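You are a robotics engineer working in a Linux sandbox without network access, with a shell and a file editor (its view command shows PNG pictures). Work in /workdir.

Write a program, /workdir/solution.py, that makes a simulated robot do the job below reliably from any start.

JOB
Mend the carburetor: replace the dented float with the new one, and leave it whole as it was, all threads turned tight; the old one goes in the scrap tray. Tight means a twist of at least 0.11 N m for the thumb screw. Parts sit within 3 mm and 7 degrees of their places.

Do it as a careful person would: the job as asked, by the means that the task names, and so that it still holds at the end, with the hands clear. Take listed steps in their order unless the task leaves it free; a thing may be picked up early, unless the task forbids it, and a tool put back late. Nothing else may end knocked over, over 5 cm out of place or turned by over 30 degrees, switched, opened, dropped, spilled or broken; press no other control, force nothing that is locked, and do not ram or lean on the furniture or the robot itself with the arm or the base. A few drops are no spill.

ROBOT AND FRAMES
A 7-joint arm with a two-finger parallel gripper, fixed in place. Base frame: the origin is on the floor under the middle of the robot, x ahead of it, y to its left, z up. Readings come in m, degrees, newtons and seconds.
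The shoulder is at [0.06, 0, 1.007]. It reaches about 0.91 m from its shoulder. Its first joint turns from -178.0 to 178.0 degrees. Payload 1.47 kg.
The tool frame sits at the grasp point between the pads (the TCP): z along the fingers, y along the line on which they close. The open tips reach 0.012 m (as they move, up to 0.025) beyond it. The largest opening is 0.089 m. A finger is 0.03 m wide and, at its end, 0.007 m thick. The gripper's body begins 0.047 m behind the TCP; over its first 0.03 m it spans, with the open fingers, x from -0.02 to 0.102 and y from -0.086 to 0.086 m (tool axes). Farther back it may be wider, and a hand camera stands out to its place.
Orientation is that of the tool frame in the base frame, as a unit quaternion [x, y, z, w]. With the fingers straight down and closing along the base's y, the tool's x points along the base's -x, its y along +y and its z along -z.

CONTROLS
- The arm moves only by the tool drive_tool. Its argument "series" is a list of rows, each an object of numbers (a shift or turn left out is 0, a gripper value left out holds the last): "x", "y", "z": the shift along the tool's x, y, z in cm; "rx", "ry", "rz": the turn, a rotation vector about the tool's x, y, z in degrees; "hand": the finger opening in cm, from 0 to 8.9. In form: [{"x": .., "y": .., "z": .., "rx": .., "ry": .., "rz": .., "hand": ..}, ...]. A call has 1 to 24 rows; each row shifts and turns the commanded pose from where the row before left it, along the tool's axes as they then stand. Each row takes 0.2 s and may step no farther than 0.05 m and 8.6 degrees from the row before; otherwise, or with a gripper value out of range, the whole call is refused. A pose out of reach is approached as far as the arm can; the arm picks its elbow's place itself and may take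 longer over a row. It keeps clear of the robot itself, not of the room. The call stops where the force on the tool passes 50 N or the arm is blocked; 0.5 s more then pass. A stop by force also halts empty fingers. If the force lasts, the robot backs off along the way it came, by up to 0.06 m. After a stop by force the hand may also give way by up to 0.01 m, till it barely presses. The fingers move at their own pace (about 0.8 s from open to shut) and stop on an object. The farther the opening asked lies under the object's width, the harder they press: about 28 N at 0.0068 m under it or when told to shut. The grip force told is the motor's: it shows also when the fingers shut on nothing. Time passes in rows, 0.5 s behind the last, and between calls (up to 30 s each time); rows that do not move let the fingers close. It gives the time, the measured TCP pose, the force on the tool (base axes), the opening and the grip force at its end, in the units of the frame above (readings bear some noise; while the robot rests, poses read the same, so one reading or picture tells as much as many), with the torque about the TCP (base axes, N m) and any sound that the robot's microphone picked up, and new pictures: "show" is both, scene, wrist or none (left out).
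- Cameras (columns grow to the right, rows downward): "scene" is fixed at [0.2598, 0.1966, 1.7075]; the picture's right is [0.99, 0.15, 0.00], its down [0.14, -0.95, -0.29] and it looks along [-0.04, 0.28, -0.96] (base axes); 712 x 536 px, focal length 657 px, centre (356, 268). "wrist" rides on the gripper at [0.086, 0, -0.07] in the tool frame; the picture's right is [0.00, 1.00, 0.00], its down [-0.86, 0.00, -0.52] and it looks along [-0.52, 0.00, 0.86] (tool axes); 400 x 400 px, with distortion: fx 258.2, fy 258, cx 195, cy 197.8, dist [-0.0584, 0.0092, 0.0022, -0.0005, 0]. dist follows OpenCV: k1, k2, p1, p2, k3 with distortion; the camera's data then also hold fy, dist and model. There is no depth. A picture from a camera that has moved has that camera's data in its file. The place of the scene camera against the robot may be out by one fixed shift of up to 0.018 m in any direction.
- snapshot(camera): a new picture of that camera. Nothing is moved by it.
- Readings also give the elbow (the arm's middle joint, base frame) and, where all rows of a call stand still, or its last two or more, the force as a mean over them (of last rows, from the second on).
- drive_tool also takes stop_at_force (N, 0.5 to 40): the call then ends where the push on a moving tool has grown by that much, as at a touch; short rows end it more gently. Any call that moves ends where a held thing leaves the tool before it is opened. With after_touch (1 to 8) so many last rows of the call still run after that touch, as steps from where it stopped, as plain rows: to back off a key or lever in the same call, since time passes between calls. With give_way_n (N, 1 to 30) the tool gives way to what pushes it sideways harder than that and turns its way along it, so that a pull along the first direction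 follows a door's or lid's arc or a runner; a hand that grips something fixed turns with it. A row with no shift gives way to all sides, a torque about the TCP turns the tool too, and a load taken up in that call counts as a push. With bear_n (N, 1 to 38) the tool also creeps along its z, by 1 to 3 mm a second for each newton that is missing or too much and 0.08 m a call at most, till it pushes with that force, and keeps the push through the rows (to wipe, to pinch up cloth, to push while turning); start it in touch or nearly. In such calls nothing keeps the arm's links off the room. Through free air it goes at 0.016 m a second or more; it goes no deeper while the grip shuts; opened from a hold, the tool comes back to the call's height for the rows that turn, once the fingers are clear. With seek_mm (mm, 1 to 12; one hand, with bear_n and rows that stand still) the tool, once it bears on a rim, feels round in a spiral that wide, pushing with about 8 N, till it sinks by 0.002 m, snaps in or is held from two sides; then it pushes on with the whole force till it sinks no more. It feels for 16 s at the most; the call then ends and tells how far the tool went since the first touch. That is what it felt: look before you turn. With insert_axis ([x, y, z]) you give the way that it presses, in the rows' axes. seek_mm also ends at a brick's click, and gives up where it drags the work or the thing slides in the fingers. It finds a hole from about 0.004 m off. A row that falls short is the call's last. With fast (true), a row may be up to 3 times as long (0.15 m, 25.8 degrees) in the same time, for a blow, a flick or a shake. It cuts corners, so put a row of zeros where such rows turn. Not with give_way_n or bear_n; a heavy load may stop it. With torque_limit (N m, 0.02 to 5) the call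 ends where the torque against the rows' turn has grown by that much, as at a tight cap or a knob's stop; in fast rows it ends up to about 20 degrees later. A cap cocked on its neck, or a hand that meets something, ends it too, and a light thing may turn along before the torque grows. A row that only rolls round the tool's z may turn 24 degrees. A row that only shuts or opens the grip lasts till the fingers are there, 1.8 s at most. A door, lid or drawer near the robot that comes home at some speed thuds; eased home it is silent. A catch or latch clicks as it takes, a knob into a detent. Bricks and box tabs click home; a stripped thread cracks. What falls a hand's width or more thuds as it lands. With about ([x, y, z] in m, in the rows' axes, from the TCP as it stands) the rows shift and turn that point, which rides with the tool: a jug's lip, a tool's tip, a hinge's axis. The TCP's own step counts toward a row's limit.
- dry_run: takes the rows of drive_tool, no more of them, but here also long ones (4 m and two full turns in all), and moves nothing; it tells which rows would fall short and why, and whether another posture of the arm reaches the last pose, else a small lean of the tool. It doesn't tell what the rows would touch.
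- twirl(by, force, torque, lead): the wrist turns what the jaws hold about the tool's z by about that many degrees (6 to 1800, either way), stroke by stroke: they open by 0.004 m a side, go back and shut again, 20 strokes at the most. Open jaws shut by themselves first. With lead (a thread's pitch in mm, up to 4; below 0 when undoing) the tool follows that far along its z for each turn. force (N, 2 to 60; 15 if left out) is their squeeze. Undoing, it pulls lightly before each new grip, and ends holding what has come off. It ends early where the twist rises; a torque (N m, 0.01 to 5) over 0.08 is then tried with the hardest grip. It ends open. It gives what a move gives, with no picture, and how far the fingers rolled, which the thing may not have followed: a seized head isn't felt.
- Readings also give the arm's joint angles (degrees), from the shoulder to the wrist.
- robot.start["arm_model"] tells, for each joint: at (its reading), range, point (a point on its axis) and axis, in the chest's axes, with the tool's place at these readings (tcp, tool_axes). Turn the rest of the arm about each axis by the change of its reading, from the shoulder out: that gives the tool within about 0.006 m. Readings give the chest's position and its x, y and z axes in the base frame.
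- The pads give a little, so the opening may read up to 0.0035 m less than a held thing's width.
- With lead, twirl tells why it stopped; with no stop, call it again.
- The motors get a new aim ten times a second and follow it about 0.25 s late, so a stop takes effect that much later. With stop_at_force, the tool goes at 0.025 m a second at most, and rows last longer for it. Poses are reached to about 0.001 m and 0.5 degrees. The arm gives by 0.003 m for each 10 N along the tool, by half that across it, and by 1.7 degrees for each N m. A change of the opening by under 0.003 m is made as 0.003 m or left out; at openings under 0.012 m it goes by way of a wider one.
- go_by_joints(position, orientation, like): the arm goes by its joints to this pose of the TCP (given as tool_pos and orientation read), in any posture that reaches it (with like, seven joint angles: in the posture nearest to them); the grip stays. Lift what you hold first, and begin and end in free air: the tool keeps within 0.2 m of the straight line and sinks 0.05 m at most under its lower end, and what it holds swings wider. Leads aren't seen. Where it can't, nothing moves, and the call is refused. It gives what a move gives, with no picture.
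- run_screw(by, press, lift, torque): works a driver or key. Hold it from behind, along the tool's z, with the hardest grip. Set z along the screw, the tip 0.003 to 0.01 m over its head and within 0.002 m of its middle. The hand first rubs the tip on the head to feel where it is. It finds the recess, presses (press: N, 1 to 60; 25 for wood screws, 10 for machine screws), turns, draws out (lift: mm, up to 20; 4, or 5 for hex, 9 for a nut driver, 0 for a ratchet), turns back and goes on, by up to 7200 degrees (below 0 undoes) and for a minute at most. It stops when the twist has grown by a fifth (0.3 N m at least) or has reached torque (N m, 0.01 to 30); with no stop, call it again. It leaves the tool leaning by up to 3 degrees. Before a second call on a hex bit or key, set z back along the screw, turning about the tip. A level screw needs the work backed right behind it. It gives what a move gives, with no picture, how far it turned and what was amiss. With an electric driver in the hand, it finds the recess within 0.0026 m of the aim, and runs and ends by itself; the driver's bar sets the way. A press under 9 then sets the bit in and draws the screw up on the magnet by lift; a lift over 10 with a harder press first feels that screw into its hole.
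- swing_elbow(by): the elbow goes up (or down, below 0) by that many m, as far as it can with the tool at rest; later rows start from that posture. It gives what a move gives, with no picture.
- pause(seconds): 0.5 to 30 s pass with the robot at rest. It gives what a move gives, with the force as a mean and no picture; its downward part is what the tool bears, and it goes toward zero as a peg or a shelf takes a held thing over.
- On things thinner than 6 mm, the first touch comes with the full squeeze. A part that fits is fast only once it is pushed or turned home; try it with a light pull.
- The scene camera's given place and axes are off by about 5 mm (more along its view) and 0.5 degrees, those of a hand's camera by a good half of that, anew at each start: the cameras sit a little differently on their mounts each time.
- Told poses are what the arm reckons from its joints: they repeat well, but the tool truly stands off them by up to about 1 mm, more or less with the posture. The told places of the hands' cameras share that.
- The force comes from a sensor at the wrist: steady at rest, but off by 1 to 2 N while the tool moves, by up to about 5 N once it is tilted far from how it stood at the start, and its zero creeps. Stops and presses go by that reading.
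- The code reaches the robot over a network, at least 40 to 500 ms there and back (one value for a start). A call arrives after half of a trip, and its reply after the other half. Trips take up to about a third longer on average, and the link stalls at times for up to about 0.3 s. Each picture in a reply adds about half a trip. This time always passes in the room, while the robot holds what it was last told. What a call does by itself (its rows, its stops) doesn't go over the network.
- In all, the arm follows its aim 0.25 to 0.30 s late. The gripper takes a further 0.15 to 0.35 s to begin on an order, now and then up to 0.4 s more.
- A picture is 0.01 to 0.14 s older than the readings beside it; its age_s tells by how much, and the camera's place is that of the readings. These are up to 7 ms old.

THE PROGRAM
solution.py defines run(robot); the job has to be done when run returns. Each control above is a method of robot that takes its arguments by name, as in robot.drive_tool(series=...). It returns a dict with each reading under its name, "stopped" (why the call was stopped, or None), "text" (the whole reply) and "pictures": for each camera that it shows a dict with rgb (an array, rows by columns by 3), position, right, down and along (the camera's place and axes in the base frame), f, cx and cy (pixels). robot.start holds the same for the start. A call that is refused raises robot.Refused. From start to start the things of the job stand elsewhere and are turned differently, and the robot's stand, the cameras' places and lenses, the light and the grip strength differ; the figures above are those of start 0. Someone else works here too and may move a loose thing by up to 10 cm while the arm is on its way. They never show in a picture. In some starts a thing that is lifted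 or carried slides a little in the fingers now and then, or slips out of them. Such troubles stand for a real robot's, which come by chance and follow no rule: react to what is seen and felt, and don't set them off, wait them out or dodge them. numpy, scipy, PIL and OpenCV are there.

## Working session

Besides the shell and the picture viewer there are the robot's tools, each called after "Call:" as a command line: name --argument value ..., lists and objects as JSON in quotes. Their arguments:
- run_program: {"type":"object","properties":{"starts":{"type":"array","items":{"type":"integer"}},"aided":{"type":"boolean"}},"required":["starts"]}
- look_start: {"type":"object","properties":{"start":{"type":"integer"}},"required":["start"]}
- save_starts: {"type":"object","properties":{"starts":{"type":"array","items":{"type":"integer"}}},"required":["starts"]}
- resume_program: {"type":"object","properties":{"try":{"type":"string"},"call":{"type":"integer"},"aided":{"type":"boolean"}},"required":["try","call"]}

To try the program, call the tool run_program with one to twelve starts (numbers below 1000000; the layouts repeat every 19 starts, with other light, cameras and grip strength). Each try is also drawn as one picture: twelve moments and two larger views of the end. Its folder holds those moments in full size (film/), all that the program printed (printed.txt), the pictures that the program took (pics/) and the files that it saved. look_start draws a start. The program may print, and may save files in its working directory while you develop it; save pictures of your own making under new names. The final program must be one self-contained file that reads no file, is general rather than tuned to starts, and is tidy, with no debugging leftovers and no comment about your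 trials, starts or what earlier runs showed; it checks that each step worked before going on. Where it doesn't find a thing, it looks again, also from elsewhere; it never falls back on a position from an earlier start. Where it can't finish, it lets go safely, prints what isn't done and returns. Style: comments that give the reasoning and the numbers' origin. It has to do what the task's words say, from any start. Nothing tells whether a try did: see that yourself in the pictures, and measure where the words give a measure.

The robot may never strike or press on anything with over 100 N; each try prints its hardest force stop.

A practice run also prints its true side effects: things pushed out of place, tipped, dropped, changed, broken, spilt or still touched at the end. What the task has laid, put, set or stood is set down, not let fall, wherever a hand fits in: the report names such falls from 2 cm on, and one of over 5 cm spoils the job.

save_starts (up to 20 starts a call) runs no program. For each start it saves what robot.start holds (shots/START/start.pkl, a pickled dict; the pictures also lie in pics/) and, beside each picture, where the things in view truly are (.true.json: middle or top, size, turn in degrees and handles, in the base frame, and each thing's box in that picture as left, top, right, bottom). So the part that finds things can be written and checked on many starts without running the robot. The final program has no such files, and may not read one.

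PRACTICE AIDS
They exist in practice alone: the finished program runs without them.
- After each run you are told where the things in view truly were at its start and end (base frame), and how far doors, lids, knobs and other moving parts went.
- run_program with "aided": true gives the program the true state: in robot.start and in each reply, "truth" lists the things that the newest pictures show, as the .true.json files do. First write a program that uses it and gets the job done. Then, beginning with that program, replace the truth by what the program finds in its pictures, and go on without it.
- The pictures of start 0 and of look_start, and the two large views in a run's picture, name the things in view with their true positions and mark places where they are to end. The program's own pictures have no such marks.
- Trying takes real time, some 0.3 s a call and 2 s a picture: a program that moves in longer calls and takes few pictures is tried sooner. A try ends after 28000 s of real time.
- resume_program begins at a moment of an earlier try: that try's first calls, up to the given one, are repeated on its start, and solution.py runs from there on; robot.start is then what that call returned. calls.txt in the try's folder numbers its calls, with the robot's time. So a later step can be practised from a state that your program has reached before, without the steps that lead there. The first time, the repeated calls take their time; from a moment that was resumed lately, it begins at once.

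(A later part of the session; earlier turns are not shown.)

```bash
cd /workdir && cat src/40_arm.py
```

```text
# --------------------------------------------------------------------------
# The arm
# --------------------------------------------------------------------------

# The hand camera in the tool frame, from the robot's data sheet.
CAMERA_AT, CAMERA_LOOKS = np.array([0.086, 0.0, -0.07]), np.array([-0.517, 0.0, 0.856])
WIDE_OPEN, REACH = 0.088, 0.91
# The last joint ends 175 degrees to either side of "camera away from the robot"; this leaves it a reserve.
MAX_TWIST = 162.0
# From the arm model: the links' lengths, by how many degrees they are cranked, and the wrist's place behind the TCP.
UPPER_ARM, FOREARM, CRANKS = 0.298, 0.351, (10.2, 12.7)
WRIST_BACK, WRIST_ASIDE = 0.247, 0.076


def camera_side(tool):
    """The bearing towards which the camera stands; taken from the closing line, so that a tilt does not change it."""
    return bearing(tool[:3, 1]) + 90.0


def looking_at(point, side, tilt, distance):
    """The tool pose that has a point in the middle of the hand camera's picture."""
    tool = hand_down(point, side, tilt)
    return shifted(tool, -tool[:3, :3] @ (CAMERA_AT + distance * CAMERA_LOOKS))


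class Arm:
    """Moves the tool to poses in the base frame, and takes pictures."""

    def __init__(self, robot):
        self.robot, start = robot, robot.start
        self.shoulder = start["chest position"] + np.array(start["arm_model"]["point"][0]) @ start["chest axes"]
        self.wood, self.correction = {}, np.eye(4)
        self.held_width = None
        self.note(start)

    def note(self, reply, aim=None):
        """Takes in a reply. `aim` is the commanded pose, from which the next rows count."""
        self.reply, self.opening, self.force = reply, reply["grip_width"], np.array(reply["contact_force"])
        self.tool = frame(Rotation.from_quat(reply["orientation"]).as_matrix(), reply["tool_pos"])
        # Each move ends about 0.5 mm off its aim, at random. Counting from the measured pose would add that error
        # to the next move's, so the measurement only nudges the reckoned aim.
        self.aim = self.tool if aim is None or reply["stopped"] else between(aim, self.tool, 0.25)
        # The pads give by up to 3.5 mm; an opening far below that means that they hold nothing.
        if self.held_width and ("left the tool" in (reply["stopped"] or "") or self.opening < self.held_width - 6 * MM):
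            self.held_width = None
            raise Trouble("it slipped out of the fingers")

    def azimuth(self, point):
        return bearing(point - self.shoulder)

    def twist(self, tool):
        """How far the camera is turned from the side facing away from the robot: about minus the last joint's angle."""
        twist = wrap(camera_side(tool) - self.azimuth(tool[:3, 3]))
        if abs(wrap(camera_side(tool) - camera_side(self.aim))) > 3:
            return twist
        # With the elbow swung aside, the hand as it stands may be wound up past 180 degrees.
        wound = -self.reply["joint angles"][6]
        return wound + wrap(twist - wound)

    def wrist_radius(self, tool):
        """How far the wrist would be from the robot's middle."""
        return np.hypot(*(place(tool, (0, 0, -WRIST_BACK)) - self.shoulder)[:2])

    def posture(self, tool):
        """The joint angles of the plain posture at a pose (elbow up, the arm in one plane); None if it has none."""
        along, hub = tool[:3, 2], place(tool, (0, 0, -WRIST_BACK)) - self.shoulder
        forearm = hub * (1, 1, 0)
        # The wrist stands off the tool's axis towards the elbow, whose place depends on it in turn.
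        for _ in range(4):
            wrist = hub - WRIST_ASIDE * unit(forearm - (forearm @ along) * along)
            outward, span = unit(wrist * (1, 1, 0)), np.linalg.norm(wrist)
            if not 0.15 < span < UPPER_ARM + FOREARM - 0.005:
                return None
            slope = np.degrees(np.arccos(wrist[2] / span))
            upper = slope - corner(UPPER_ARM, span, FOREARM) - CRANKS[0]
            lower = slope + corner(FOREARM, span, UPPER_ARM) + CRANKS[1]
            forearm = np.sin(np.radians(lower)) * outward + np.cos(np.radians(lower)) * UP
        hinge = unit(np.cross(forearm, along))
        return np.array([bearing(outward), upper, 0.0, lower - upper, turn_about(forearm, np.cross(UP, outward), hinge),
                         turn_about(hinge, forearm, along), turn_about(along, hinge, -tool[:3, 1])])

    def strain(self, tool):
        """How bad a pose is for the wrist; infinite near a joint's end. Almost straight, it spins as the hand moves."""
        joints = self.posture(tool)
        if joints is None or abs(joints[4]) > 150 or not 8 < joints[5] < 165 or abs(joints[6]) > 170:
            return np.inf
        return 4 * max(25 - joints[5], 0) + max(abs(joints[4]) - 90, 0)

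    def wound_up(self):
        """Whether the elbow or the wrist has drifted far from the plain posture, as they do over many moves."""
        plain = self.posture(self.tool)
        return plain is not None and np.abs(self.reply["joint angles"] - plain)[[2, 4]].max() > 50

    def path(self, start, goal, step=0.04, turn=8.0):
        """Poses along a straight line, at most `turn` degrees apart, turning the way that spares the last joint."""
        swing = (self.twist(goal) - self.twist(start)
                 + wrap(self.azimuth(goal[:3, 3]) - self.azimuth(start[:3, 3])))
        unswung = frame(pose(yaw=-swing)[:3, :3] @ goal[:3, :3], goal[:3, 3])
        length, angle = apart(start, unswung)
        count = int(max(length / step, (abs(swing) + angle) / turn)) + 1
        poses = [(between(start, unswung, k / count), swing * k / count) for k in range(1, count + 1)]
        return [frame(pose(yaw=yaw)[:3, :3] @ T[:3, :3], T[:3, 3]) for T, yaw in poses]

    def rows(self, poses):
        steps = [inverse(a) @ b for a, b in zip([self.aim] + poses, poses)]
        return [dict(zip(("x", "y", "z", "rx", "ry", "rz"),
                         np.r_[100 * step[:3, 3], np.degrees(turn_vector(step[:3, :3]))].tolist())) for step in steps]

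    def reaches(self, poses):
        """Whether the arm could go from pose to pose without meeting itself or the end of a joint."""
        if max(np.linalg.norm(T[:3, 3] - self.shoulder) for T in poses) > REACH:
            return False
        way = [T for ends in zip([self.aim] + poses, poses) for T in self.path(*ends, step=0.5, turn=75)]
        return "would fall short" not in self.robot.dry_run(series=self.rows(way))

    def follow(self, poses, opening=None, **options):
        """Drives through the poses, a row for each. Returns whether a touch (stop_at_force) ended the move."""
        for first in range(0, len(poses), 24):
            part = poses[first:first + 24]
            rows = self.rows(part)
            if opening is not None:
                rows[0]["hand"] = float(100 * opening)
            self.note(self.robot.drive_tool(series=rows, **options), part[-1])
            if "as much as was asked" in (self.reply["stopped"] or ""):
                return True
            # A row that falls short ends the call without a word, so the arrival is checked.
            length, angle = apart(self.tool, part[-1])
            if self.reply["stopped"] or length > 6 * MM or angle > 3:
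                self.aim = self.tool
                raise Trouble("the arm met something") if self.reply["stopped"] else OutOfReach("the arm fell short")
        return False

    def move(self, goal, step=0.04, opening=None):
        self.follow(self.path(self.aim, goal, step), opening)

    def feel(self, goal, force=4.0, creep=0.0):
        """Moves at 20 mm/s, the last `creep` metres at 6 mm/s, and stops at a touch; returns whether there was one.

        A stop comes 0.25 s late and the arm gives 0.3 mm per newton, so these speeds add about 17 and 5 N."""
        length = apart(self.aim, goal)[0]
        slow_from = between(self.aim, goal, 1 - min(creep / (length + 1e-9), 1.0))
        poses = self.path(self.aim, slow_from, 4 * MM) if length > creep else []
        poses += self.path(slow_from, goal, 1.2 * MM) if creep else []
        return self.follow(poses, stop_at_force=force)

    def seek(self, radius):
        """Feels round on a rim, pushing lightly, until the held part sinks in."""
        down = (-UP @ self.tool[:3, :3]).tolist()
        self.note(self.robot.drive_tool(series=[{"x": 0.0}] * 2, bear_n=8, seek_mm=radius / MM, insert_axis=down))
        # A search that is given up leaves the arm's aim out on its spiral; an absolute order puts that right.
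        self.go_by_joints(self.tool, self.reply["joint angles"])

    def open(self, opening):
        self.held_width = None
        if abs(opening - self.opening) > 2 * MM:
            self.note(self.robot.drive_tool(series=[{"hand": float(100 * opening)}]), self.aim)

    def shut(self):
        self.note(self.robot.drive_tool(series=[{"hand": 0.0}]), self.aim)

    def twirl(self, turns, pitch, **options):
        """Turns what the fingers hold along its thread. Returns the turns made and why it stopped early, if it did."""
        self.held_width = None
        self.note(self.robot.twirl(by=360.0 * turns, lead=float(np.sign(turns) * pitch / MM), force=30, **options))
        return self.reply["fingers rolled"] / 360.0, self.reply["stopped"] or ""

    def go_by_joints(self, goal, joints):
        turn = Rotation.from_matrix(goal[:3, :3]).as_quat().tolist()
        with suppress(self.robot.Refused):
            self.note(self.robot.go_by_joints(position=goal[:3, 3].tolist(), orientation=turn,
                                              like=[float(angle) for angle in joints]))

    def unfold(self, goal):
        """Goes by the joints to a pose in the plain posture; in a straight line if that is refused."""
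        plain = self.posture(goal)
        if plain is not None:
            self.go_by_joints(goal, plain)
        self.move(goal)

    def picture(self, camera="wrist"):
        """Taken after a row of rest: it is older than the pose told with it, so the arm must have stopped swaying."""
        self.note(self.robot.drive_tool(series=[{"x": 0.0}], show=camera), self.aim)
        return self.reply["pictures"][camera]

    def view_of(self, picture, camera="wrist", tool=None):
        wood = self.wood[camera] if camera in self.wood else bench_colour([picture])
        if camera == "scene":
            return View(picture, wood, camera_pose(picture))
        return View(picture, wood, camera_pose(picture) @ self.correction, self.tool if tool is None else tool,
                    self.opening)

    def look(self, camera="wrist"):
        return self.view_of(self.picture(camera), camera)
```

```bash
cd /workdir && cat src/70_handling.py
```

```text
# --------------------------------------------------------------------------
# Places where parts go
# --------------------------------------------------------------------------

class Seat:
    """A fitted place in a holder. The part begins to engage `entry` above it, and can slide in it along `slack`."""

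    def __init__(self, holder, offset, entry, slack=None):
        self.holder, self.offset, self.entry, self.slack = holder, offset, entry, slack
        # Stopping less than halfway in tells a part that stands on the rim from one that is home.
        self.play = min(0.45 * entry, 4 * MM)

    def targets(self, work, thing):
        return thing.shape.alike(self.holder.pose @ self.offset)

    def holds(self, work, thing):
        # A little within the job's 3 mm and 7 degrees. Heights are seen less surely, and have been felt.
        gaps = [((thing.pose - T)[:3, 3], apart(thing.pose, T)[1]) for T in self.targets(work, thing)]
        return any(np.hypot(*gap[:2]) < 2.8 * MM and abs(gap[2]) < self.play
                   and (angle < 6 or thing.shape is SCREW and angle < 15) for gap, angle in gaps)


class Thread(Seat):
    """A tapped hole. The screw is stood on the thread's start, and belongs all the way in and tight."""

    def __init__(self, body, hole):
        super().__init__(body, pose(*np.array(hole) * MM, SCREW_START_Z), 8 * MM)

    def rise(self, screw):
        """How far a screw in this hole stands above its tight place; infinite for one that is elsewhere."""
        local = inverse(self.holder.pose @ self.offset) @ screw.pose
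        inside = np.hypot(*local[:2, 3]) < 4 * MM and local[2, 3] < 3 * MM and lean(local) < 20
        return local[2, 3] + SCREW_START_Z - SCREW_TIGHT_Z if inside else np.inf

    def holds(self, work, thing):
        return thing.tight and self.rise(thing) < self.play


class Bin:
    """The middle of the tray's floor, any way round and any way up."""

    # Whatever stops it lower than the rim (22 mm over the floor) is inside the tray.
    entry, play, slack = 0.0, 18 * MM, None

    def __init__(self, tray):
        self.holder = tray

    def targets(self, work, thing):
        rest = frame(thing.shape.settled(work.pose_of(thing))[1][:3, :3], np.zeros(3))
        return [thing.shape.stood(self.holder.pose @ pose(yaw=yaw) @ rest, work.bench.z + TRAY_FLOOR)
                for yaw in range(0, 360, 30)]

    def holds(self, work, thing):
        points = place(inverse(self.holder.pose) @ thing.pose, thing.shape.points)
        return (np.abs(points[:, :2]) < (64 * MM, 49 * MM)).all() and points[:, 2].min() < 12 * MM


class Parking:
    """Any bare place on the bench, upright and square to the carburetor."""

    holder, entry, play, slack = None, 0.0, 12 * MM, None

    def targets(self, work, thing):
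        half_size = np.abs(thing.shape.points[:, :2]).max()
        return [thing.shape.stood(frame(work.bench.frame[:3, :3], spot), work.bench.z)
                for spot in work.bench.free_spots(half_size)]

    def holds(self, work, thing):
        return abs(thing.shape.bottom(thing.pose) - work.bench.z) < 3 * MM


class Layover(Parking):
    """One pose on the bench, from which a part is taken up again in another grip."""

    def __init__(self, T):
        self.pose = T

    def targets(self, work, thing):
        return [self.pose]


class Anywhere(Parking):
    """Any bare place on the bench, leaning as it does in the fingers."""

    def targets(self, work, thing):
        axes = frame(work.pose_of(thing)[:3, :3], np.zeros(3))
        return [thing.shape.stood(pose(*spot, yaw=yaw) @ axes, work.bench.z)
                for spot in work.bench.free_spots(np.abs(thing.shape.points).max()) for yaw in range(0, 360, 60)]


# --------------------------------------------------------------------------
# Picking up and putting down
# --------------------------------------------------------------------------

# A hand at a part: what it costs, the part's pose, how far the fingers can open, how far they must keep aside.
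Hold = namedtuple("Hold", "cost pose opening aside")
# One move of a thing: in which grip, the holds at its start and end, and to which place.
Move = namedtuple("Move", "thing grip start end goal")
# Tilted further from upright, the hand's body comes down to the bench.
MAX_TILT = 63.0
# Offsets at which a part is offered to its seat. The seats have 0.5 to 1 mm of play, and the aim is good to 2 mm.
SEARCH = np.array([(0, 0), (0, 1.3), (0, -1.3), (1.3, 0), (-1.3, 0)]) * MM


class Planner(Workplace):
    """Chooses grips and places."""

    def __init__(self, arm):
        super().__init__(arm)
        # Tool poses that the arm was found not to reach, or that have proved of no use.
        self.unreachable = []

    def pose_of(self, thing):
        return self.arm.tool @ self.in_hand if thing is self.held else thing.pose

    def threaded(self, thing):
        return thing.shape is SCREW and any(np.isfinite(Thread(self.body, hole).rise(thing)) for hole in SCREW_HOLES)

    def awkwardness(self, tool):
        """Upright hands with the camera away from the robot are best. Within 0.2 m of its middle a wrist meets it."""
        tilt = 180 - lean(tool)
        if tilt > MAX_TILT or abs(tool[2, 1]) > 0.65:
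            return np.inf
        twist, radius = abs(self.arm.twist(tool)), self.arm.wrist_radius(tool)
        gaps = [apart(tool, T) for T in self.unreachable]
        if twist > MAX_TWIST or radius < 0.2 or any(length < 0.04 and angle < 20 for length, angle in gaps):
            return np.inf
        return tilt + 0.05 * twist + 0.3 * max(twist - 110, 0) + 200 * max(0.28 - radius, 0)

    def strain(self, tool):
        """The wrist's strain at a pose, or above it at the height at which the hand passes over the carburetor."""
        return max(self.arm.strain(T) for T in (tool, at_height(tool, self.bench.frame[2, 3] + 0.09)))

    def best_hold(self, poses, tool_on_part, width):
        """The cheapest of a part's poses at which the hand has room, or None."""
        best = None
        for cost, k in sorted((self.awkwardness(T @ tool_on_part) + 0.01 * k, k) for k, T in enumerate(poses)):
            if cost >= (best.cost if best else np.inf):
                break
            # The fingers open by 6 mm a side where they can. The bowl leaves them only 2.5 mm, and that only in
            # its middle; from there they push a part that lies a little off into line.
            in_bowl = np.abs(place(self.bench.local, poses[k][:3, 3])).max() < 0.05
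            for gap, aside in [(12, 0), (8, 0), (5, 0)] + [(5, aside) for aside in (1.5, -1.5, 3, -3) if in_bowl]:
                opening, extra = int(round(width / MM)) + gap, 12 - gap + 15 * abs(aside)
                tool = poses[k] @ tool_on_part @ frame(np.eye(3), aside * MM * Y)
                if self.bench.has_room(tool, opening):
                    total = cost + extra + self.strain(tool)
                    if total < (best.cost if best else np.inf):
                        best = Hold(total, poses[k], opening * MM, aside * MM)
                    break
        return best

    def direct(self, thing, T, goal, targets):
        """The best move that takes a thing from the pose T to one of the goal's targets, or None."""
        if not targets:
            return None
        best, best_cost = None, np.inf
        starts, choice = thing.shape.alike(T), grips(thing.shape, askew=False)
        if isinstance(goal, Thread) or self.threaded(thing):
            # A screw is turned about the tool's axis, so it must be on it.
            choice = [g for g in choice if lean(g.tool) > 179 and np.hypot(*g.tool[:2, 3]) < 0.1 * MM]

        # No grip can cost less than its two tilts, which spares trying most of them.
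        fingers = np.array([grip.tool[:3, 2] for grip in choice])
        tilts = np.array([np.degrees(np.arccos(np.clip(-fingers @ np.array(poses)[:, 2, :3].T, -1, 1))).min(axis=1)
                          for poses in (starts, targets)])
        bounds = np.where(tilts.max(axis=0) > MAX_TILT, np.inf, tilts.sum(axis=0) + [grip.cost for grip in choice])
        for k in np.argsort(bounds):
            if bounds[k] >= best_cost:
                break
            grip = choice[k]
            start = self.best_hold(starts, grip.tool, grip.width)
            end = start and self.best_hold(targets, grip.tool, grip.width)
            if end and grip.cost + start.cost + end.cost < best_cost:
                best, best_cost = Move(thing, grip, start, end, goal), grip.cost + start.cost + end.cost
        return best

    def takes(self, shape, lying, askew=False):
        """The grips that can take a shape as it lies, each with its hold, cheapest first."""
        poses = shape.alike(lying)
        pairs = [(grip, self.best_hold(poses, grip.tool, grip.width)) for grip in grips(shape, askew=askew)]
        return sorted((pair for pair in pairs if pair[1]), key=lambda pair: pair[0].cost + pair[1].cost)

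    def detour(self, thing, lying, goal, targets):
        """A move from the pose `lying` to a layover on the bench from which the goal is nearer at hand, or None."""
        shape, options = thing.shape, []
        way_up, _, tip = shape.settled(lying)
        way_up = way_up if tip < 20 else len(shape.ups)
        # Close to the robot the wrist is nearly straight, which leaves few grips to choose from.
        spots = sorted((spot for spot in self.bench.free_spots(np.abs(shape.points).max() + 0.01, 8)
                        if np.linalg.norm(spot - lying[:3, 3]) > 0.03),
                       key=lambda spot: self.strain(hand_down(spot, self.arm.azimuth(spot))))[:3]
        # Grips that differ only in how deep or how far aside they take it share their layovers.
        picks = {}
        for grip, start in self.takes(shape, lying):
            picks.setdefault(rounded(grip.tool[:3, :3]), []).append((grip, start))
        for group in picks.values():
            grip, start = group[0]
            for tilt, roll in [(t, 0) for t in range(-15, 61, 15)] + [(0, 40), (0, -40)]:
                T = hand_down(np.zeros(3), 0, tilt) @ pose(roll=roll) @ frame(grip.tool[:3, :3].T, np.zeros(3))
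                k, rest, tip = shape.settled(T)
                # Let go, it tips onto its broadest face from 45 degrees, and onto a narrow one from about 25.
                if tip > (16 if k else 31) or 0 < k >= way_up:
                    continue
                for (rank, spot), twist in itertools.product(enumerate(spots), (0, 45, -45, 90, -90, 135, -135)):
                    there = pose(*spot, yaw=self.arm.azimuth(spot) + twist)
                    cost = grip.cost + start.cost + self.awkwardness(there @ T @ grip.tool) + 2 * tip + 5 * rank
                    options.append((500 * k + cost, k, group, shape.stood(there @ T, self.bench.z),
                                    shape.stood(there @ rest, self.bench.z)))
        hopeless = set()
        for _, k, group, T, rest in sorted(options, key=lambda option: option[0]):
            for grip, start in group if rounded(rest) not in hopeless and len(hopeless) < 15 else []:
                end = self.best_hold([T], grip.tool, grip.width)
                if end and self.leads_on(thing, rest, goal, targets, k > 0):
                    return Move(thing, grip, start, end, Layover(T))
                if end:
                    hopeless.add(rounded(rest))
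                    break
        return None

    def set_aside(self, thing, suits):
        """A move of a thing, in any grip, to some other place where the way it comes to rest suits; or None."""
        shape = thing.shape
        self.bench.furnish(self.others())
        places = Anywhere().targets(self, thing)
        self.bench.furnish(self.others(thing))
        takes = self.takes(shape, thing.pose) or self.takes(shape, thing.pose, askew=True)
        for T in places:
            ends = ((grip, start, self.best_hold(shape.alike(T), grip.tool, grip.width)) for grip, start in takes[:20])
            grip, start, end = next((option for option in ends if option[2]), [None] * 3)
            if end and suits(shape.stood(shape.settled(T)[1], self.bench.z)):
                return Move(thing, grip, start, end, Layover(end.pose))
        return None

    def stroke(self, thing):
        """The first and last pose in which the shut fingers push a thing towards the open, or None."""
        points, options = place(thing.pose, part_points(thing.shape)), []
        bottom, top = points[:, 2].min(), points[:, 2].max()
        self.bench.furnish(self.others(thing))
        ways = self.bench.ways_out(thing.pose[:3, 3], bottom)
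        for side, tilt, roll in itertools.product(range(0, 360, 15), range(-30, 46, 15), (0, 20, -20)):
            tool = hand_down(thing.pose[:3, 3], side, tilt) @ pose(roll=roll) @ pose(z=-fingertip_reach(0))
            cost = self.awkwardness(tool) + self.strain(tool)
            # The lower and the more squarely they meet it, the more surely it goes along.
            options += [(cost + 20 * high + 20 * abs(aside) - gain / MM, tool, shift, high, aside)
                        for (shift, gain), high, aside in itertools.product(ways, (0.2, 0.45, 0.7), (0, 1, -1))
                        if np.isfinite(cost)]
        for _, tool, shift, high, aside in sorted(options, key=lambda option: option[0]):
            ahead, level = unit(shift), bottom + high * (top - bottom)
            across, fingers = np.cross(UP, ahead), place(tool, hand_points(0, True))
            sink = level - fingers[:, 2].min()
            fingers, met = fingers[fingers[:, 2] + sink < top], points[points[:, 2] > level - 2 * MM]
            back = (fingers @ ahead).max() - (met @ ahead).min() + 3 * MM
            first = shifted(tool, sink * UP - back * ahead + aside * np.ptp(fingers @ across) / 2 * across)
            last = shifted(first, shift + 3 * MM * ahead)
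            if all(self.bench.has_room(between(first, last, share), 0) for share in np.linspace(0, 1, 9)):
                return first, last
        return None

    def leads_on(self, thing, lying, goal, targets, by_detour=True):
        return self.direct(thing, lying, goal, targets) or by_detour and self.detour(thing, lying, goal, targets)

    def moves(self, thing, goal):
        """Moves that get a thing to its goal or nearer to it, best first; None for a kind that has no room."""
        self.bench.furnish(self.others(thing))
        if self.threaded(thing):
            thing.pose = pose(*thing.pose[:3, 3])
        # A screw that cannot be taken from straight above is first stood in the block. The slanted fingers then
        # reach below its head, so it is let go when it is half way in.
        for goal in [goal] + ([self.free_hole(thing, 7 * MM)] if thing.shape is SCREW else []):
            targets = goal.targets(self, thing)
            yield self.direct(thing, thing.pose, goal, targets)
        if self.threaded(thing):
            return
        yield self.detour(thing, thing.pose, goal, targets)
< truncated lines 276-316 >
...f.travel(self.above(thing.pose @ around))
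        self.confirm(thing, arm.look())
        goal = thing.pose @ around
        arm.feel(at_height(goal, arm.aim[2, 3]))
        if arm.feel(goal, force=5):
            # A touch just short of the goal is what the thing lies on.
            if arm.tool[2, 3] > goal[2, 3] + 2.5 * MM:
                thing.known = False
                raise Missed(f"the hand met something beside the {thing.shape.name}")
            arm.feel(shifted(arm.aim, 0.5 * MM * UP), force=14)
        self.confirm(thing, arm.look())
        goal = at_height(thing.pose @ around, arm.aim[2, 3])
        if apart(arm.tool, goal)[0] > 1 * MM:
            arm.feel(goal, force=5)

        arm.shut()
        if not grip.width - 4 * MM < arm.opening < grip.width + 2.5 * MM:
            thing.known = False
            arm.open(hold.opening)
            raise Missed(f"the fingers did not close on the {thing.shape.name}")
        if self.threaded(thing):
            # Twirling also brings the tool's axis onto the screw's.
            self.unscrew(thing)
            thing.pose = arm.tool @ inverse(grip.tool)
        # The pads square the part up and centre it between them; its place along them stays as it was seen.
        self.held, self.grip, arm.held_width = thing, grip, grip.width
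        self.in_hand = inverse(grip.tool)
        self.in_hand[[0, 2], 3] = (inverse(arm.tool) @ thing.pose)[[0, 2], 3]
        self.as_taken = self.in_hand
        # A part that catches on something pulls; the air horn alone weighs 4.4 N.
        taken_at = arm.aim
        if arm.feel(self.above(arm.aim, 0.008), force=14):
            arm.feel(taken_at, force=14)
            thing.known = False
            self.let_go(hold.opening)
            raise Missed(f"the {thing.shape.name} is caught")

    def push_out(self, thing):
        """Pushes a thing that cannot be gripped where it lies."""
        arm, stroke = self.arm, None if self.threaded(thing) else self.stroke(thing)
        if stroke is None:
            raise OutOfReach(f"there is no way to take the {thing.shape.name}")
        arm.shut()
        with suppress(OutOfReach):
            self.travel(self.above(stroke[0]))
            if not arm.feel(stroke[0], force=5) and not arm.feel(stroke[1], force=8):
                return
        self.unreachable.append(stroke[0])

    def regard(self, view):
        """Measures whether the held thing has slid or turned in the fingers."""
        thing, tool = self.held, self.arm.tool
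        taken, blockers = tool @ self.as_taken, self.blockers(thing)
        level = unit(np.cross(UP, tool[:3, 1]))
        axes = np.column_stack([level, tool[:3, 1], np.cross(level, tool[:3, 1])])
        slid, turned = [max((fit(thing.shape, shifted(taken, down * axes[:, 2]), [view], PINCHED * only, axes,
                                 blockers=blockers) for down in (0, 5 * MM, 10 * MM)), key=lambda f: f.support)
                        for only in ((1, 1, 1, 1, 0.01, 1), 1)]
        # One picture leaves a part's place unsure by 2 mm, by more along the sight line, and its turn by 3 degrees.
        found = turned if turned.support > max(slid.support + 0.15, 0.7) and apart(turned.pose, taken)[1] > 4 else slid
        if found.support > 0.4:
            length, angle = apart(found.pose, taken)
            across = np.linalg.norm(np.cross((found.pose - taken)[:3, 3], unit(taken[:3, 3] - view.eye)))
            changed = length > 2.2 * MM and across > 1.3 * MM or angle > 4
            self.in_hand = inverse(tool) @ found.pose if changed else self.as_taken.copy()
            self.in_hand[1, 3] = self.as_taken[1, 3]

    def carry(self, goal):
        """Travels with the held thing.

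        A screw goes low round the carburetor's front. Over it, it could fall down the throat or bounce far away."""
        bench, way = self.bench, self.arm.path(self.arm.aim, goal, 0.01)
        points = place(bench.local, [T[:3, 3] for T in way])
        if self.held.shape is SCREW and (np.abs(points[:, :2]) < (0.04, 0.08)).all(axis=1).any():
            for x, y, _ in points[[0, -1]]:
                bend = place(bench.frame, (x if y < -0.02 else np.copysign(0.12, x), -0.115, BENCH_Z))
                with suppress(OutOfReach):
                    self.travel(self.above(frame(way[len(way) // 2][:3, :3], bend)))
        self.travel(goal)

    def put(self, goal):
        """Sets the held thing down at the goal and lets go. Raises Trouble, still holding it, if that fails."""
        arm, thing = self.arm, self.held
        self.bench.furnish(self.others())
        # The planned grip had room. If a millimetre's difference seems to take that away, touch will tell.
        targets, width = goal.targets(self, thing), self.grip.width
        hold = self.best_hold(targets, inverse(self.in_hand), width) or self.best_hold(targets, self.grip.tool, width)
        if hold is None:
            raise Cramped(f"there is no room to put the {thing.shape.name} down")
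        target = hold.pose
        try:
            self.carry(self.above(shifted(target @ inverse(self.in_hand), (goal.entry + 0.02) * UP)))
        except OutOfReach:
            self.unreachable.append(target @ inverse(self.in_hand))
            raise
        target = self.take_aim(target, goal)
        if arm.feel(shifted(target @ inverse(self.in_hand), (goal.entry + 6 * MM) * UP), force=5):
            self.distrust(goal, target)
            raise Stuck(f"the {thing.shape.name} met something on its way down")
        for aside in SEARCH if isinstance(goal, Seat) else SEARCH[:1]:
            target = self.take_aim(target, goal)
            if self.lower(shifted(target, self.bench.frame[:3, :2] @ aside), goal):
                break
        else:
            self.distrust(goal, target)
            raise Stuck(f"the {thing.shape.name} does not go down into its place")
        thing.pose = target
        if goal.slack is not None:
            # Feeling for the seat may have pushed it along its slack.
            along = target[:3, :3] @ goal.slack
            off = along @ (target - self.pose_of(thing))[:3, 3]
            if abs(off) > 1 * MM:
                arm.feel(shifted(arm.aim, off * along + 0.5 * MM * UP), force=8)
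        if isinstance(goal, Thread):
            # A screw that has slid or turned in the fingers is gripped anew where it stands.
            true_grip = frame(target[:3, :3], np.r_[self.pose_of(thing)[:2, 3], target[2, 3]]) @ inverse(self.as_taken)
            length, angle = apart(arm.tool, true_grip)
            if length > 3 * MM or angle > 4:
                self.held = None
                arm.open(hold.opening)
                arm.feel(true_grip)
            self.screw_in(thing)
        self.let_go(hold.opening)

    def take_aim(self, target, goal):
        """Looks at the held thing and at a loose holder, which may have shifted; returns the target as it now lies."""
        view = self.arm.look()
        self.regard(view)
        if goal.holder not in (self.block, self.tray):
            return target
        before = goal.holder.pose
        self.confirm(goal.holder, view)
        return goal.holder.pose @ inverse(before) @ target

    def distrust(self, goal, target):
        """After a failure to put something there, a place on the bench is given up, a loose holder measured anew."""
        if goal.holder is None:
            self.bench.shun(target[:3, 3], 0.04)
        elif goal.holder is not self.body:
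            goal.holder.known = False

    def lower(self, target, goal):
        """Lowers the held thing until it rests; returns whether it got down to the target, else lifts it again."""
        arm = self.arm

        def gap():
            return self.pose_of(self.held)[2, 3] - target[2, 3]

        tool = target @ inverse(self.in_hand)
        arm.feel(at_height(tool, max(arm.aim[2, 3], tool[2, 3] + goal.entry + 3 * MM)), force=8)
        at_rest, deepest = arm.force, tool[2, 3] - 4 * MM
        # The second push is firmer, since a light one also ends at a mere graze.
        for force in (3, 6, 3, 3):
            arm.feel(at_height(arm.aim, deepest), force=force, creep=0.03)
            push = (arm.force - at_rest) * (1, 1, 0)
            if gap() < goal.play:
                break
            # A slope pushes it towards the middle of its seat.
            if np.linalg.norm(push) > 1.0:
                arm.feel(shifted(arm.aim, 0.7 * MM * unit(push)), force=8)
            elif force > 3:
                break
        if gap() > goal.play:
            self.regard(arm.look())
        if gap() > goal.play and isinstance(goal, Seat):
            arm.seek(3 * MM)
        if gap() < goal.play:
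            return True
        arm.feel(shifted(arm.aim, (goal.entry + 3 * MM - min(gap(), goal.entry)) * UP), force=12)
        return False

    def let_go(self, opening):
        self.held = None
        self.arm.open(opening)
        self.back_off()

    def back_off(self):
        """Rises straight up until the hand is clear of everything."""
        clear = self.above(self.arm.aim, 0.008)
        if apart(clear, self.arm.aim)[0] > 1 * MM:
            self.arm.feel(clear, force=14)

    def check(self, thing, goal):
        """Looks at a thing from three sides; returns whether it is at the goal."""
        point = thing.middle()
        distance = 0.16 + np.ptp(thing.shape.points, axis=0).max() / 2
        first = np.copysign(65, self.arm.twist(self.arm.aim))
        # Slanting views tell heights best, but a float lies deep in the bowl or the tray.
        tilt = 12 if thing in (self.old_float, self.new_float) else 0
        views = [self.look_at(point, twist, tilt + (0 if twist else 10), distance) for twist in (first, 0, -first)]
        if goal.holder in (self.block, self.tray):
            self.refit(goal.holder, views)
        found = self.refine(thing, thing.pose, views, [thing.pose])
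        thing.known = merit(found) > self.FOUND
        if thing.known:
            thing.pose = found.pose
        return thing.known and goal.holds(self, thing)

    def find_again(self, thing):
        """Locates a thing, and what stood or stands close by it: that may have been moved with it, or knocked."""
        nearby = [] if thing.pose is None else self.neighbours(thing)
        self.locate(thing)
        for other in dict.fromkeys(nearby + self.neighbours(thing)):
            with suppress(Lost):
                self.locate(other)

    def bring(self, thing, goal):
        """Gets a thing to a goal and sees it there, starting over from wherever it is after any mishap."""
        move, place_to, troubles, failures, doubts = None, goal, [], 0, 0
        self.unreachable = []
        for _ in range(20):
            try:
                self.recover()
                for holder in {goal.holder, place_to.holder} & {self.block, self.tray}:
                    if not holder.known:
                        self.locate(holder)
                if self.held is None:
                    # The mishap may have come only after the thing was set down.
                    if thing.known and goal.holds(self, thing) and self.check(thing, goal):
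                        return
                    if not thing.known:
                        self.find_again(thing)
                        if goal.holds(self, thing):
                            return
                    move = self.plan(thing, goal)
                    if move is None:
                        # A second look may show a way to grip it; only then is it pushed.
                        thing.known, doubts = False, doubts + 1
                        if doubts > 1:
                            self.push_out(thing)
                        continue
                    place_to, failures = move.goal, 0
                    self.pick(move.thing, move.grip, move.start)
                moved = self.held
                self.put(place_to)
                if moved is not thing:
                    self.locate(moved)
                elif place_to is not goal:
                    thing.known = False
                elif self.check(thing, goal):
                    return
            except Trouble as trouble:
                troubles.append(str(trouble))
                if isinstance(trouble, Lost) or troubles.count(troubles[-1]) > 3:
                    raise
                if isinstance(trouble, Missed) and troubles.count(troubles[-1]) > 1:
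                    self.unreachable.append(move.start.pose @ move.grip.tool)
                # Twice stuck in one grip, the part may not sit in the fingers as believed: it is taken up afresh.
                failures += isinstance(trouble, (Stuck, OutOfReach))
                if isinstance(trouble, Cramped) or failures == 2:
                    place_to = self.free_hole(thing) if isinstance(place_to, Thread) else Anywhere()
                    failures = 0
        raise Trouble(f"the {thing.shape.name} could not be brought to its place")

    def recover(self):
        """Brings the hand and what is known of the held thing into a state from which to start over."""
        if self.held and not self.arm.held_width:
            # It is first looked for on whatever lies straight below.
            thing, T = self.held, self.pose_of(self.held)
            self.bench.furnish(self.others())
            thing.pose = shifted(T, -max(self.bench.clearance(T[None, :3, 3]) - 0.01, 0.0) * UP)
            thing.known, self.held = False, None
        self.back_off()

    def strokes(self, turns, **options):
        """One spell of twirling. Returns the turns made and why it stopped early, if it did."""
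        arm, height = self.arm, self.arm.tool[2, 3]
        made, why = arm.twirl(turns, SCREW_PITCH, **options)
        if not why:
            # Near the last joint's end the hand creeps up the screw, so it is put back in height and turned back.
            back = pose(yaw=np.copysign(60, arm.reply["joint angles"][6]))[:3, :3] @ arm.tool[:3, :3]
            arm.move(at_height(frame(back, arm.tool[:3, 3]), height - made * SCREW_PITCH))
        return made, why

    def unscrew(self, screw):
        """Turns the gripped screw out. It comes free after 6.5 turns; a spell manages two or three."""
        screw.tight, turns = False, 0.0
        while turns > -10:
            made, why = self.strokes(-5)
            if "come off" in why:
                return
            turns += min(made, -1)
        screw.known = False
        raise Trouble("the thumb screw does not come out")

    def screw_in(self, screw):
        """Turns the held screw in until it is tight. After 8.5 turns the fingertips would near the air horn."""
        self.held, left = None, 8.5
        while left > 0.2 and not screw.tight:
            made, why = self.strokes(min(left, 5), torque=TIGHT)
            screw.tight = "rose to the torque asked" in why
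            screw.pose = shifted(screw.pose, -made * SCREW_PITCH * UP)
            left -= max(made, 0.5)
```

```bash
cd /workdir && sed -n 270,320p src/70_handling.py; cat src/80_job.py; cat dev/build.sh
```

```text
        for goal in [goal] + ([self.free_hole(thing, 7 * MM)] if thing.shape is SCREW else []):
            targets = goal.targets(self, thing)
            yield self.direct(thing, thing.pose, goal, targets)
        if self.threaded(thing):
            return
        yield self.detour(thing, thing.pose, goal, targets)
        # A thing that is hemmed in or lies the wrong way round goes where it is handier, or a neighbour makes room.
        yield self.set_aside(thing, lambda rest: self.leads_on(thing, rest, goal, targets))
        for other in self.neighbours(thing):
            if other.shape.pinches:
                yield self.set_aside(other, lambda rest: True)

    def plan(self, thing, goal):
        """The best move for a thing that the arm can really make, or None."""
        self.unwind()
        for _ in range(12):
            move = next(filter(None, self.moves(thing, goal)), None)
            if move is None:
                break
            start, end = move.start.pose @ move.grip.tool, move.end.pose @ move.grip.tool
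            way = [self.above(start), start, self.above(start), self.above(end), end]
            if self.arm.reaches(way):
                return move
            self.unreachable.append(end if self.arm.reaches(way[:2]) else start)
        return None

    def free_hole(self, screw, short=0.0):
        """The hole in the block that is farther from the other screw, to be entered all the way or stopping short."""
        other = self.screws[screw is self.screws[0]]
        seats = [Seat(self.block, pose(*np.array(hole) * MM, SCREW_PARKED_Z + short), 14 * MM - short)
                 for hole in BLOCK_HOLES]
        return max(seats, key=lambda seat: apart(self.block.pose @ seat.offset, other.pose)[0])


class Handler(Planner):
    """Moves things from where they are to where they should be."""

    def __init__(self, arm):
        super().__init__(arm)
        # The grip on the held thing, and its pose in the tool frame before any sliding.
        self.grip, self.as_taken = None, None

    def pick(self, thing, grip, hold):
        arm, around = self.arm, grip.tool @ pose(y=hold.aside)
        thing.pose = hold.pose
        arm.open(hold.opening)
        self.travel(self.above(thing.pose @ around))
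        self.confirm(thing, arm.look())
        goal = thing.pose @ around
        arm.feel(at_height(goal, arm.aim[2, 3]))
        if arm.feel(goal, force=5):
# --------------------------------------------------------------------------
# The job
# --------------------------------------------------------------------------

class Repair(Handler):
    def steps(self):
        """The order of the leaflet, each step with the words that tell that it is still to do."""
        horn_seat = Seat(self.body, np.eye(4), 7 * MM)
        baffle_seat = Seat(self.body, BAFFLE_HOME, 6 * MM)
        float_seat = Seat(self.body, FLOAT_HOME, 9 * MM, slack=X)
        threads = [Thread(self.body, hole) for hole in SCREW_HOLES]
        return [("find the carburetor", self.survey),
                ("take out the first screw", lambda: self.park_screw(self.screws[0])),
                ("take out the second screw", lambda: self.park_screw(self.screws[1])),
                ("lift off the air horn", lambda: self.bring(self.horn, Parking())),
                ("lift out the baffle", lambda: self.take_out(self.baffle, baffle_seat, Parking())),
                ("put the dented float in the tray", lambda: self.take_out(self.old_float, float_seat, Bin(self.tray))),
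                ("fit the new float", lambda: self.bring(self.new_float, float_seat)),
                ("put the baffle back", lambda: self.bring(self.baffle, baffle_seat)),
                ("put the air horn back", lambda: self.bring(self.horn, horn_seat)),
                ("tighten the first screw", lambda: self.bring(self.screws[0], threads[0])),
                ("tighten the second screw", lambda: self.bring(self.screws[1], threads[1])),
                ("see that the dented float is still in the tray", self.look_into_tray)]

    def park_screw(self, screw):
        if not self.block.known:
            self.locate(self.block)
        self.bring(screw, self.free_hole(screw))

    def take_out(self, thing, seat, goal):
        """Moves a part that has just been laid bare; the open body is measured in the same views."""
        views = [self.look_at(self.body.pose[:3, 3], twist, 15, 0.2) for twist in (-70, 0, 70)]
        self.refit(self.body, views, LEVEL)
        thing.pose = self.body.pose @ seat.offset
        self.refit(thing, views)
        self.bring(thing, goal)

    def look_into_tray(self):
        if not self.check(self.old_float, Bin(self.tray)):
            self.bring(self.old_float, Bin(self.tray))

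    def attempt(self, step):
        """Does a step, and once more from the beginning if it has failed."""
        try:
            step()
        except Trouble:
            if self.bench:
                self.recover()
            step()

    def withdraw(self):
        """Sets down whatever is still held, and takes the hand well clear."""
        for _ in range(3):
            try:
                if self.bench:
                    self.recover()
                    if self.held:
                        self.put(Anywhere())
                    self.travel(self.resting())
                return
            except (Trouble, self.arm.robot.Refused) as trouble:
                print(f"While withdrawing: {trouble}.")


def run(robot):
    repair = Repair(Arm(robot))
    steps = repair.steps()
    try:
        while steps:
            repair.attempt(steps[0][1])
            steps.pop(0)
    except (Trouble, robot.Refused) as trouble:
        print(f"Stopped: {trouble}. Not done: {'; '.join(name for name, _ in steps)}.")
    repair.withdraw()
#!/bin/bash
# usage: build.sh [final] | build.sh [python lines appended]
cd /workdir
python3 - "$@" <<'P'
import sys,glob
s='\n\n'.join(open(f).read().strip('\n')+'\n' for f in sorted(glob.glob('src/[0-9]*.py')))
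s=s.replace('"""\n\n\nimport','"""\n\nimport')
if sys.argv[1:]!=['final']: s+=open('dev/debug.py').read()+'\n'.join(sys.argv[1:])+'\n'
open('solution.py','w').write(s); compile(s,'solution.py','exec'); print(len(s.split('\n')),'lines')
P
```

```bash
cd /workdir && cat src/50_room.py
```

```text
# --------------------------------------------------------------------------
# Room for the hand
# --------------------------------------------------------------------------

class Thing:
    """A shape, the pose in which it was last seen, and whether it is believed to be there still."""

    def __init__(self, shape, T=None):
        self.shape, self.pose, self.known = shape, T, T is not None
        self.tight, self.missed_at = False, np.full(3, np.inf)

    def solids(self):
        return [Solid(place(self.pose, solid.points), solid.cue) for solid in self.shape.solids]

    def middle(self):
        points = place(self.pose, self.shape.points)
        return (points.min(axis=0) + points.max(axis=0)) / 2


def surface(corners, spacing):
    """Points on the faces of a box."""
    low, high = corners.min(axis=0), corners.max(axis=0)
    grid = np.array(np.meshgrid(*[np.linspace(a, b, int((b - a) / spacing) + 2) for a, b in zip(low, high)]))
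    points = grid.reshape(3, -1).T
    return points[(np.isclose(points, low) | np.isclose(points, high)).any(axis=1)]


@lru_cache(maxsize=None)
def hand_points(millimetres, fingers_only=False):
    """Points on the hand at an opening. Its body, whose sizes are less well known, is taken 3 mm larger."""
    fingers, links, body = hand_boxes(millimetres * MM)
    upper = links + [corners + 3 * MM * np.sign(corners - corners.mean(axis=0)) for corners in body]
    return np.vstack([surface(corners, 3.5 * MM) for corners in fingers]
                     + [surface(corners, 8 * MM) for corners in upper if not fingers_only])


@lru_cache(maxsize=None)
def part_points(shape):
    return np.vstack([surface(solid.points, 4 * MM) if len(solid.points) == 8 else np.vstack(
        [(solid.points - solid.points.mean(axis=0)) * (share, share, 1) + solid.points.mean(axis=0)
         for share in (1.0, 0.8, 0.6, 0.4, 0.2)]) for solid in shape.solids])


# A grip is the tool's pose in the part's frame, the part's width there, and how much it is disliked.
Grip = namedtuple("Grip", "tool width cost")


@lru_cache(maxsize=None)
def grips(shape, askew):
    """All ways to pinch a shape, 15 degrees apart, in which the fingers meet it with their pads alone.

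    In grips that are askew the closing fingers first turn the part, so it is not known exactly how they hold it."""
    found = []
    for (middle, line, width, dislike), sign, angle in itertools.product(shape.pinches, (1, -1), range(0, 360, 15)):
        closing = sign * line
        along = turn_matrix(np.radians(angle) * closing) @ np.roll(line, 1)
        square = frame(np.column_stack([np.cross(closing, along), closing, along]), np.array(middle) * MM)
        fingers = np.vstack([hand_points(int(width) + gap, True) for gap in (8 if askew else 3, 12)])
        # The tips reach `depth` mm past the pinch's middle, which lies `aside` mm off the pads' middle.
        ways = [(0, skew) for skew in (-15, 15, -30, 30)] if askew else [(aside, 0) for aside in (0, -4, 4, -8, 8)]
        for depth, (aside, skew) in itertools.product((8, 5, 3), ways):
            tool = square @ pose(-aside * MM, 0, depth * MM - fingertip_reach(width * MM), yaw=skew)
            points = place(tool, fingers)
            if min(solid.distance(points).min() for solid in shape.solids) > 0.5 * MM:
                found.append(Grip(tool, width * MM, dislike + 0.7 * (8 - depth) ** 2 + 2.5 * abs(aside) + abs(skew)))
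    return found


class Bench:
    """A map of the bench around the carburetor, in the carburetor's frame: what is bare, and how high things stand."""

    # The work area reaches SIDE to either side. On the left the bench ends at a wall, which has the bench's colour.
    HALF, CELL, SIDE, WALL = 0.5, 1 * MM, 0.335, -0.405
    # What the carburetor has below its top face: base plate, flange, throttle lever, fuel inlet with nut, four bolts.
    FITTINGS = [box(-85, 85, -50, 88, -115, -107), box(-62, 62, -6, 68, -80, -64), box(-76, -59, 10, 52, -75, -24),
                box(17, 24, -87, -59, -26, -18), box(11, 30, -67, -59, -31, -12),
                *(cylinder(7.5, -107, -103, x, y) for x in (-74, 74) for y in (-40, 78))]
    # The body in convex pieces that leave the bowl and its notches open; they hide things from the camera.
    BULK = [box(-59, 59, -59, 59, -45, -31.5), box(-59, 59, 1, 59, -45, -1), box(-59, 59, -59, -52.7, -45, -1),
            box(-59, -41, -59, 59, -45, -7), box(41, 59, -59, 59, -45, -7), box(-45, 45, 10, 50, -115, -45),
            FITTINGS[1]]

    def __init__(self, carburetor, views):
        self.frame, self.z = carburetor, carburetor[2, 3] + BENCH_Z
        self.local = inverse(carburetor)
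        self.bulk = [Solid(place(carburetor, corners)) for corners in self.BULK]
        size = int(2 * self.HALF / self.CELL)

        # The bench's colour on a 4 mm grid: the median over the views that show each place.
        steps = (np.arange(size // 4) * 4 + 2) * self.CELL - self.HALF
        x, y = np.meshgrid(steps, steps)
        ground = place(carburetor, np.dstack([x, y, np.full_like(x, BENCH_Z)]))
        colours = []
        for view in views:
            hidden = ~view.shows(ground.reshape(-1, 3), self.bulk).reshape(x.shape)
            colours.append(np.ma.array(view.read(cv2.blur(view.channels, (3, 3)), view.project(ground)),
                                       mask=np.dstack([hidden] * 3)))
        colour = np.ma.median(np.ma.array(colours), axis=0)
        r, g, b = np.moveaxis(colour.filled(0.0), 2, 0)

        # The floor is only a little less red than the bench, so the front edge is found as a long straight step
        # in redness: over 0.04 there, under 0.02 along the grain.
        redness = np.ma.log((colour[..., 0] + 0.1) / (colour[..., 1] + 0.1))[:, np.abs(steps) < 0.25]
        step = np.ma.median(redness[3:] - redness[:-3], axis=1).filled(1.0)
        self.front = steps[1:-2][(step > 0.032) & (steps[1:-2] < -0.1)].max(initial=-self.HALF)
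        bare = (tint(r, g, b) < 0.3) & (g > 0.2) & (y > self.front + 0.005)
        bare = cv2.morphologyEx(bare.astype(np.uint8), cv2.MORPH_CLOSE, np.ones((3, 3)))
        self.bare = cv2.resize(bare, (size, size), interpolation=cv2.INTER_NEAREST)

        self.fixed = np.full((size, size), self.z, np.float32)
        # A large white patch behind the carburetor is the leaflet on its stand, 0.27 m tall. It leans away, rising
        # less than 2 mm for each mm behind its foot.
        paper = ((b > 1.35 * r) & (g > 0.9) & (y > 0.1)).astype(np.uint8)
        for contour in cv2.findContours(paper, cv2.RETR_EXTERNAL, cv2.CHAIN_APPROX_SIMPLE)[0]:
            if cv2.contourArea(contour) * (4 * self.CELL) ** 2 > 0.003:
                self.stamp(self.fixed, at_height_all(ground[contour[:, 0, 1], contour[:, 0, 0]], self.z + 0.27), 10)
        np.minimum(self.fixed, self.z + 2 * self.CELL * np.cumsum(self.fixed > self.z + 0.1, axis=0), out=self.fixed)
        # Whatever stands beyond the work area's sides is taken to be as tall as the ignition leads there.
        across = np.arange(size) * self.CELL - self.HALF
        self.fixed[(self.bare == 0) & (np.abs(across) > self.SIDE)] = self.z + 0.23
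        self.fixed[:, across < self.WALL] = self.z + 2.0
        for corners in self.FITTINGS + [BODY.solids[0].points]:
            self.stamp(self.fixed, place(carburetor, corners), 2)
        for dowel in BODY.solids[1:]:
            self.stamp(self.fixed, place(carburetor, dowel.points), 1)
        # The bowl, less 1 mm all round; its floor is 30.5 mm down.
        cv2.fillPoly(self.fixed, [self.cells(place(carburetor, box(-38.4, 38.4, -50.4, -1, 0, 0)[[0, 2, 6, 4]]))],
                     float(carburetor[2, 3] - 30.5 * MM))
        self.furnish([])

    def cells(self, points):
        cells = np.round((place(self.local, points)[:, :2] + self.HALF) / self.CELL)
        return np.clip(cells, 0, 2 * self.HALF / self.CELL - 1).astype(np.int32)

    def stamp(self, heights, points, margin):
        """Raises the map to the points' top over their outline, widened by `margin` cells."""
        hull = cv2.convexHull(self.cells(points))
        low, high = np.maximum(hull.min(axis=(0, 1)) - margin, 0), hull.max(axis=(0, 1)) + margin + 1
        patch = heights[low[1]:high[1], low[0]:high[0]]
        mask = np.zeros(patch.shape, np.uint8)
        cv2.fillConvexPoly(mask, hull - low, 1)
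        cv2.polylines(mask, [hull - low], True, 1, 2 * margin)
        np.maximum(patch, points[:, 2].max(), out=patch, where=mask > 0)

    def furnish(self, things):
        self.heights = self.fixed.copy()
        for thing in things:
            if thing.shape is TRAY:
                rim = place(thing.pose, outline(63, 48, 9, 28))
                self.stamp(self.heights, at_height_all(rim, self.z + TRAY_FLOOR), 0)
                for ends in zip(rim, np.roll(rim, 1, axis=0)):
                    self.stamp(self.heights, np.array(ends), 5)
            else:
                for solid in thing.shape.solids:
                    self.stamp(self.heights, place(thing.pose, solid.points), 2)
        # Fast moves have no fine force stop. They keep 10 mm from all sides, since the arm cuts corners, and stay
        # over the tallest loose thing (37 mm) everywhere, since somebody may have moved it.
        self.padded = np.maximum(cv2.dilate(self.heights, np.ones((21, 21))), self.z + 37 * MM)

    def clearance(self, points, fast=False):
        """How far the points could be lowered before one meets something; below 0 they are in something."""
        column, row = self.cells(points).T
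        return (points[:, 2] - (self.padded if fast else self.heights)[row, column]).min()

    def has_room(self, tool, millimetres):
        """Whether the hand, opened that far, stands 1.5 mm clear. The bench alone is much quicker to test."""
        points = hand_points(millimetres)
        return ((points @ tool[2, :3]).min() + tool[2, 3] > self.z + 1.5 * MM
                and self.clearance(place(tool, points)) > 1.5 * MM)

    def covers(self, point):
        """Whether a point lies over the part of the bench that things can have got to."""
        x, y, _ = place(self.local, point)
        return abs(x) < self.SIDE + 0.05 and self.front - 0.02 < y < 0.35

    def ways_out(self, point, level):
        """Shifts that take a thing resting at a level farther into the open, each with the room that it gains."""
        tall = (self.heights > level + 8 * MM).astype(np.uint8)
        room = (cv2.distanceTransform(1 - tall, cv2.DIST_L2, 5) - cv2.distanceTransform(tall, cv2.DIST_L2, 5)) * MM
        # It stays 8 mm from any drop, and 60 mm from the bench's edge.
        floor, lengths, ways = cv2.erode(self.heights, np.ones((21, 21))), np.arange(0, 0.12, 0.005), []
        for heading in range(0, 360, 15):
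            shifts = lengths[:, None] * pose(yaw=heading)[:3, 0]
            column, row = self.cells(point + shifts).T
            gains = np.minimum(room[row, column], 0.06) - room[row[0], column[0]]
            safe = (floor[row, column] > level - 0.025) & (place(self.local, point + shifts)[:, 1] > self.front + 0.06)
            worth = (gains - 0.2 * lengths) * np.cumprod((gains > -3 * MM) & safe | (lengths < 0.01))
            if worth.max() > 3 * MM:
                ways.append((shifts[worth.argmax()], worth.max()))
        return ways

    def shun(self, point, radius):
        cv2.circle(self.bare, self.cells(point[None])[0].tolist(), int(radius / self.CELL), 0, -1)

    def free_spots(self, half_size, count=6):
        """Bare places for a thing, best first: with room for the hand around it, but not far from the carburetor."""
        free = (self.bare > 0) & (self.heights < self.z + 1 * MM)
        room = cv2.distanceTransform(np.pad(free, 1).astype(np.uint8), cv2.DIST_C, 3)[1:-1:5, 1:-1:5] * self.CELL
        x, y = np.meshgrid(*[np.arange(len(room)) * 5 * self.CELL - self.HALF] * 2)
        # Up to 45 mm of room all round is worth having: an open finger needs that much. The arm's links pass
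        # over what lies behind the carburetor, and the leaflet stands there, so the front is preferred.
        cost = np.hypot(x, y) + 0.3 * np.maximum(y, 0) - 4 * np.minimum(room - half_size, 0.045)
        cost[(room < half_size + 6 * MM) | (np.abs(x) > self.SIDE - half_size - 0.02)] = np.inf
        spots = []
        while len(spots) < count and np.isfinite(cost.min()):
            at = np.unravel_index(cost.argmin(), cost.shape)
            spots.append(place(self.frame, (x[at], y[at], BENCH_Z)))
            cost[np.hypot(x - x[at], y - y[at]) < 0.05] = np.inf
        return spots
```

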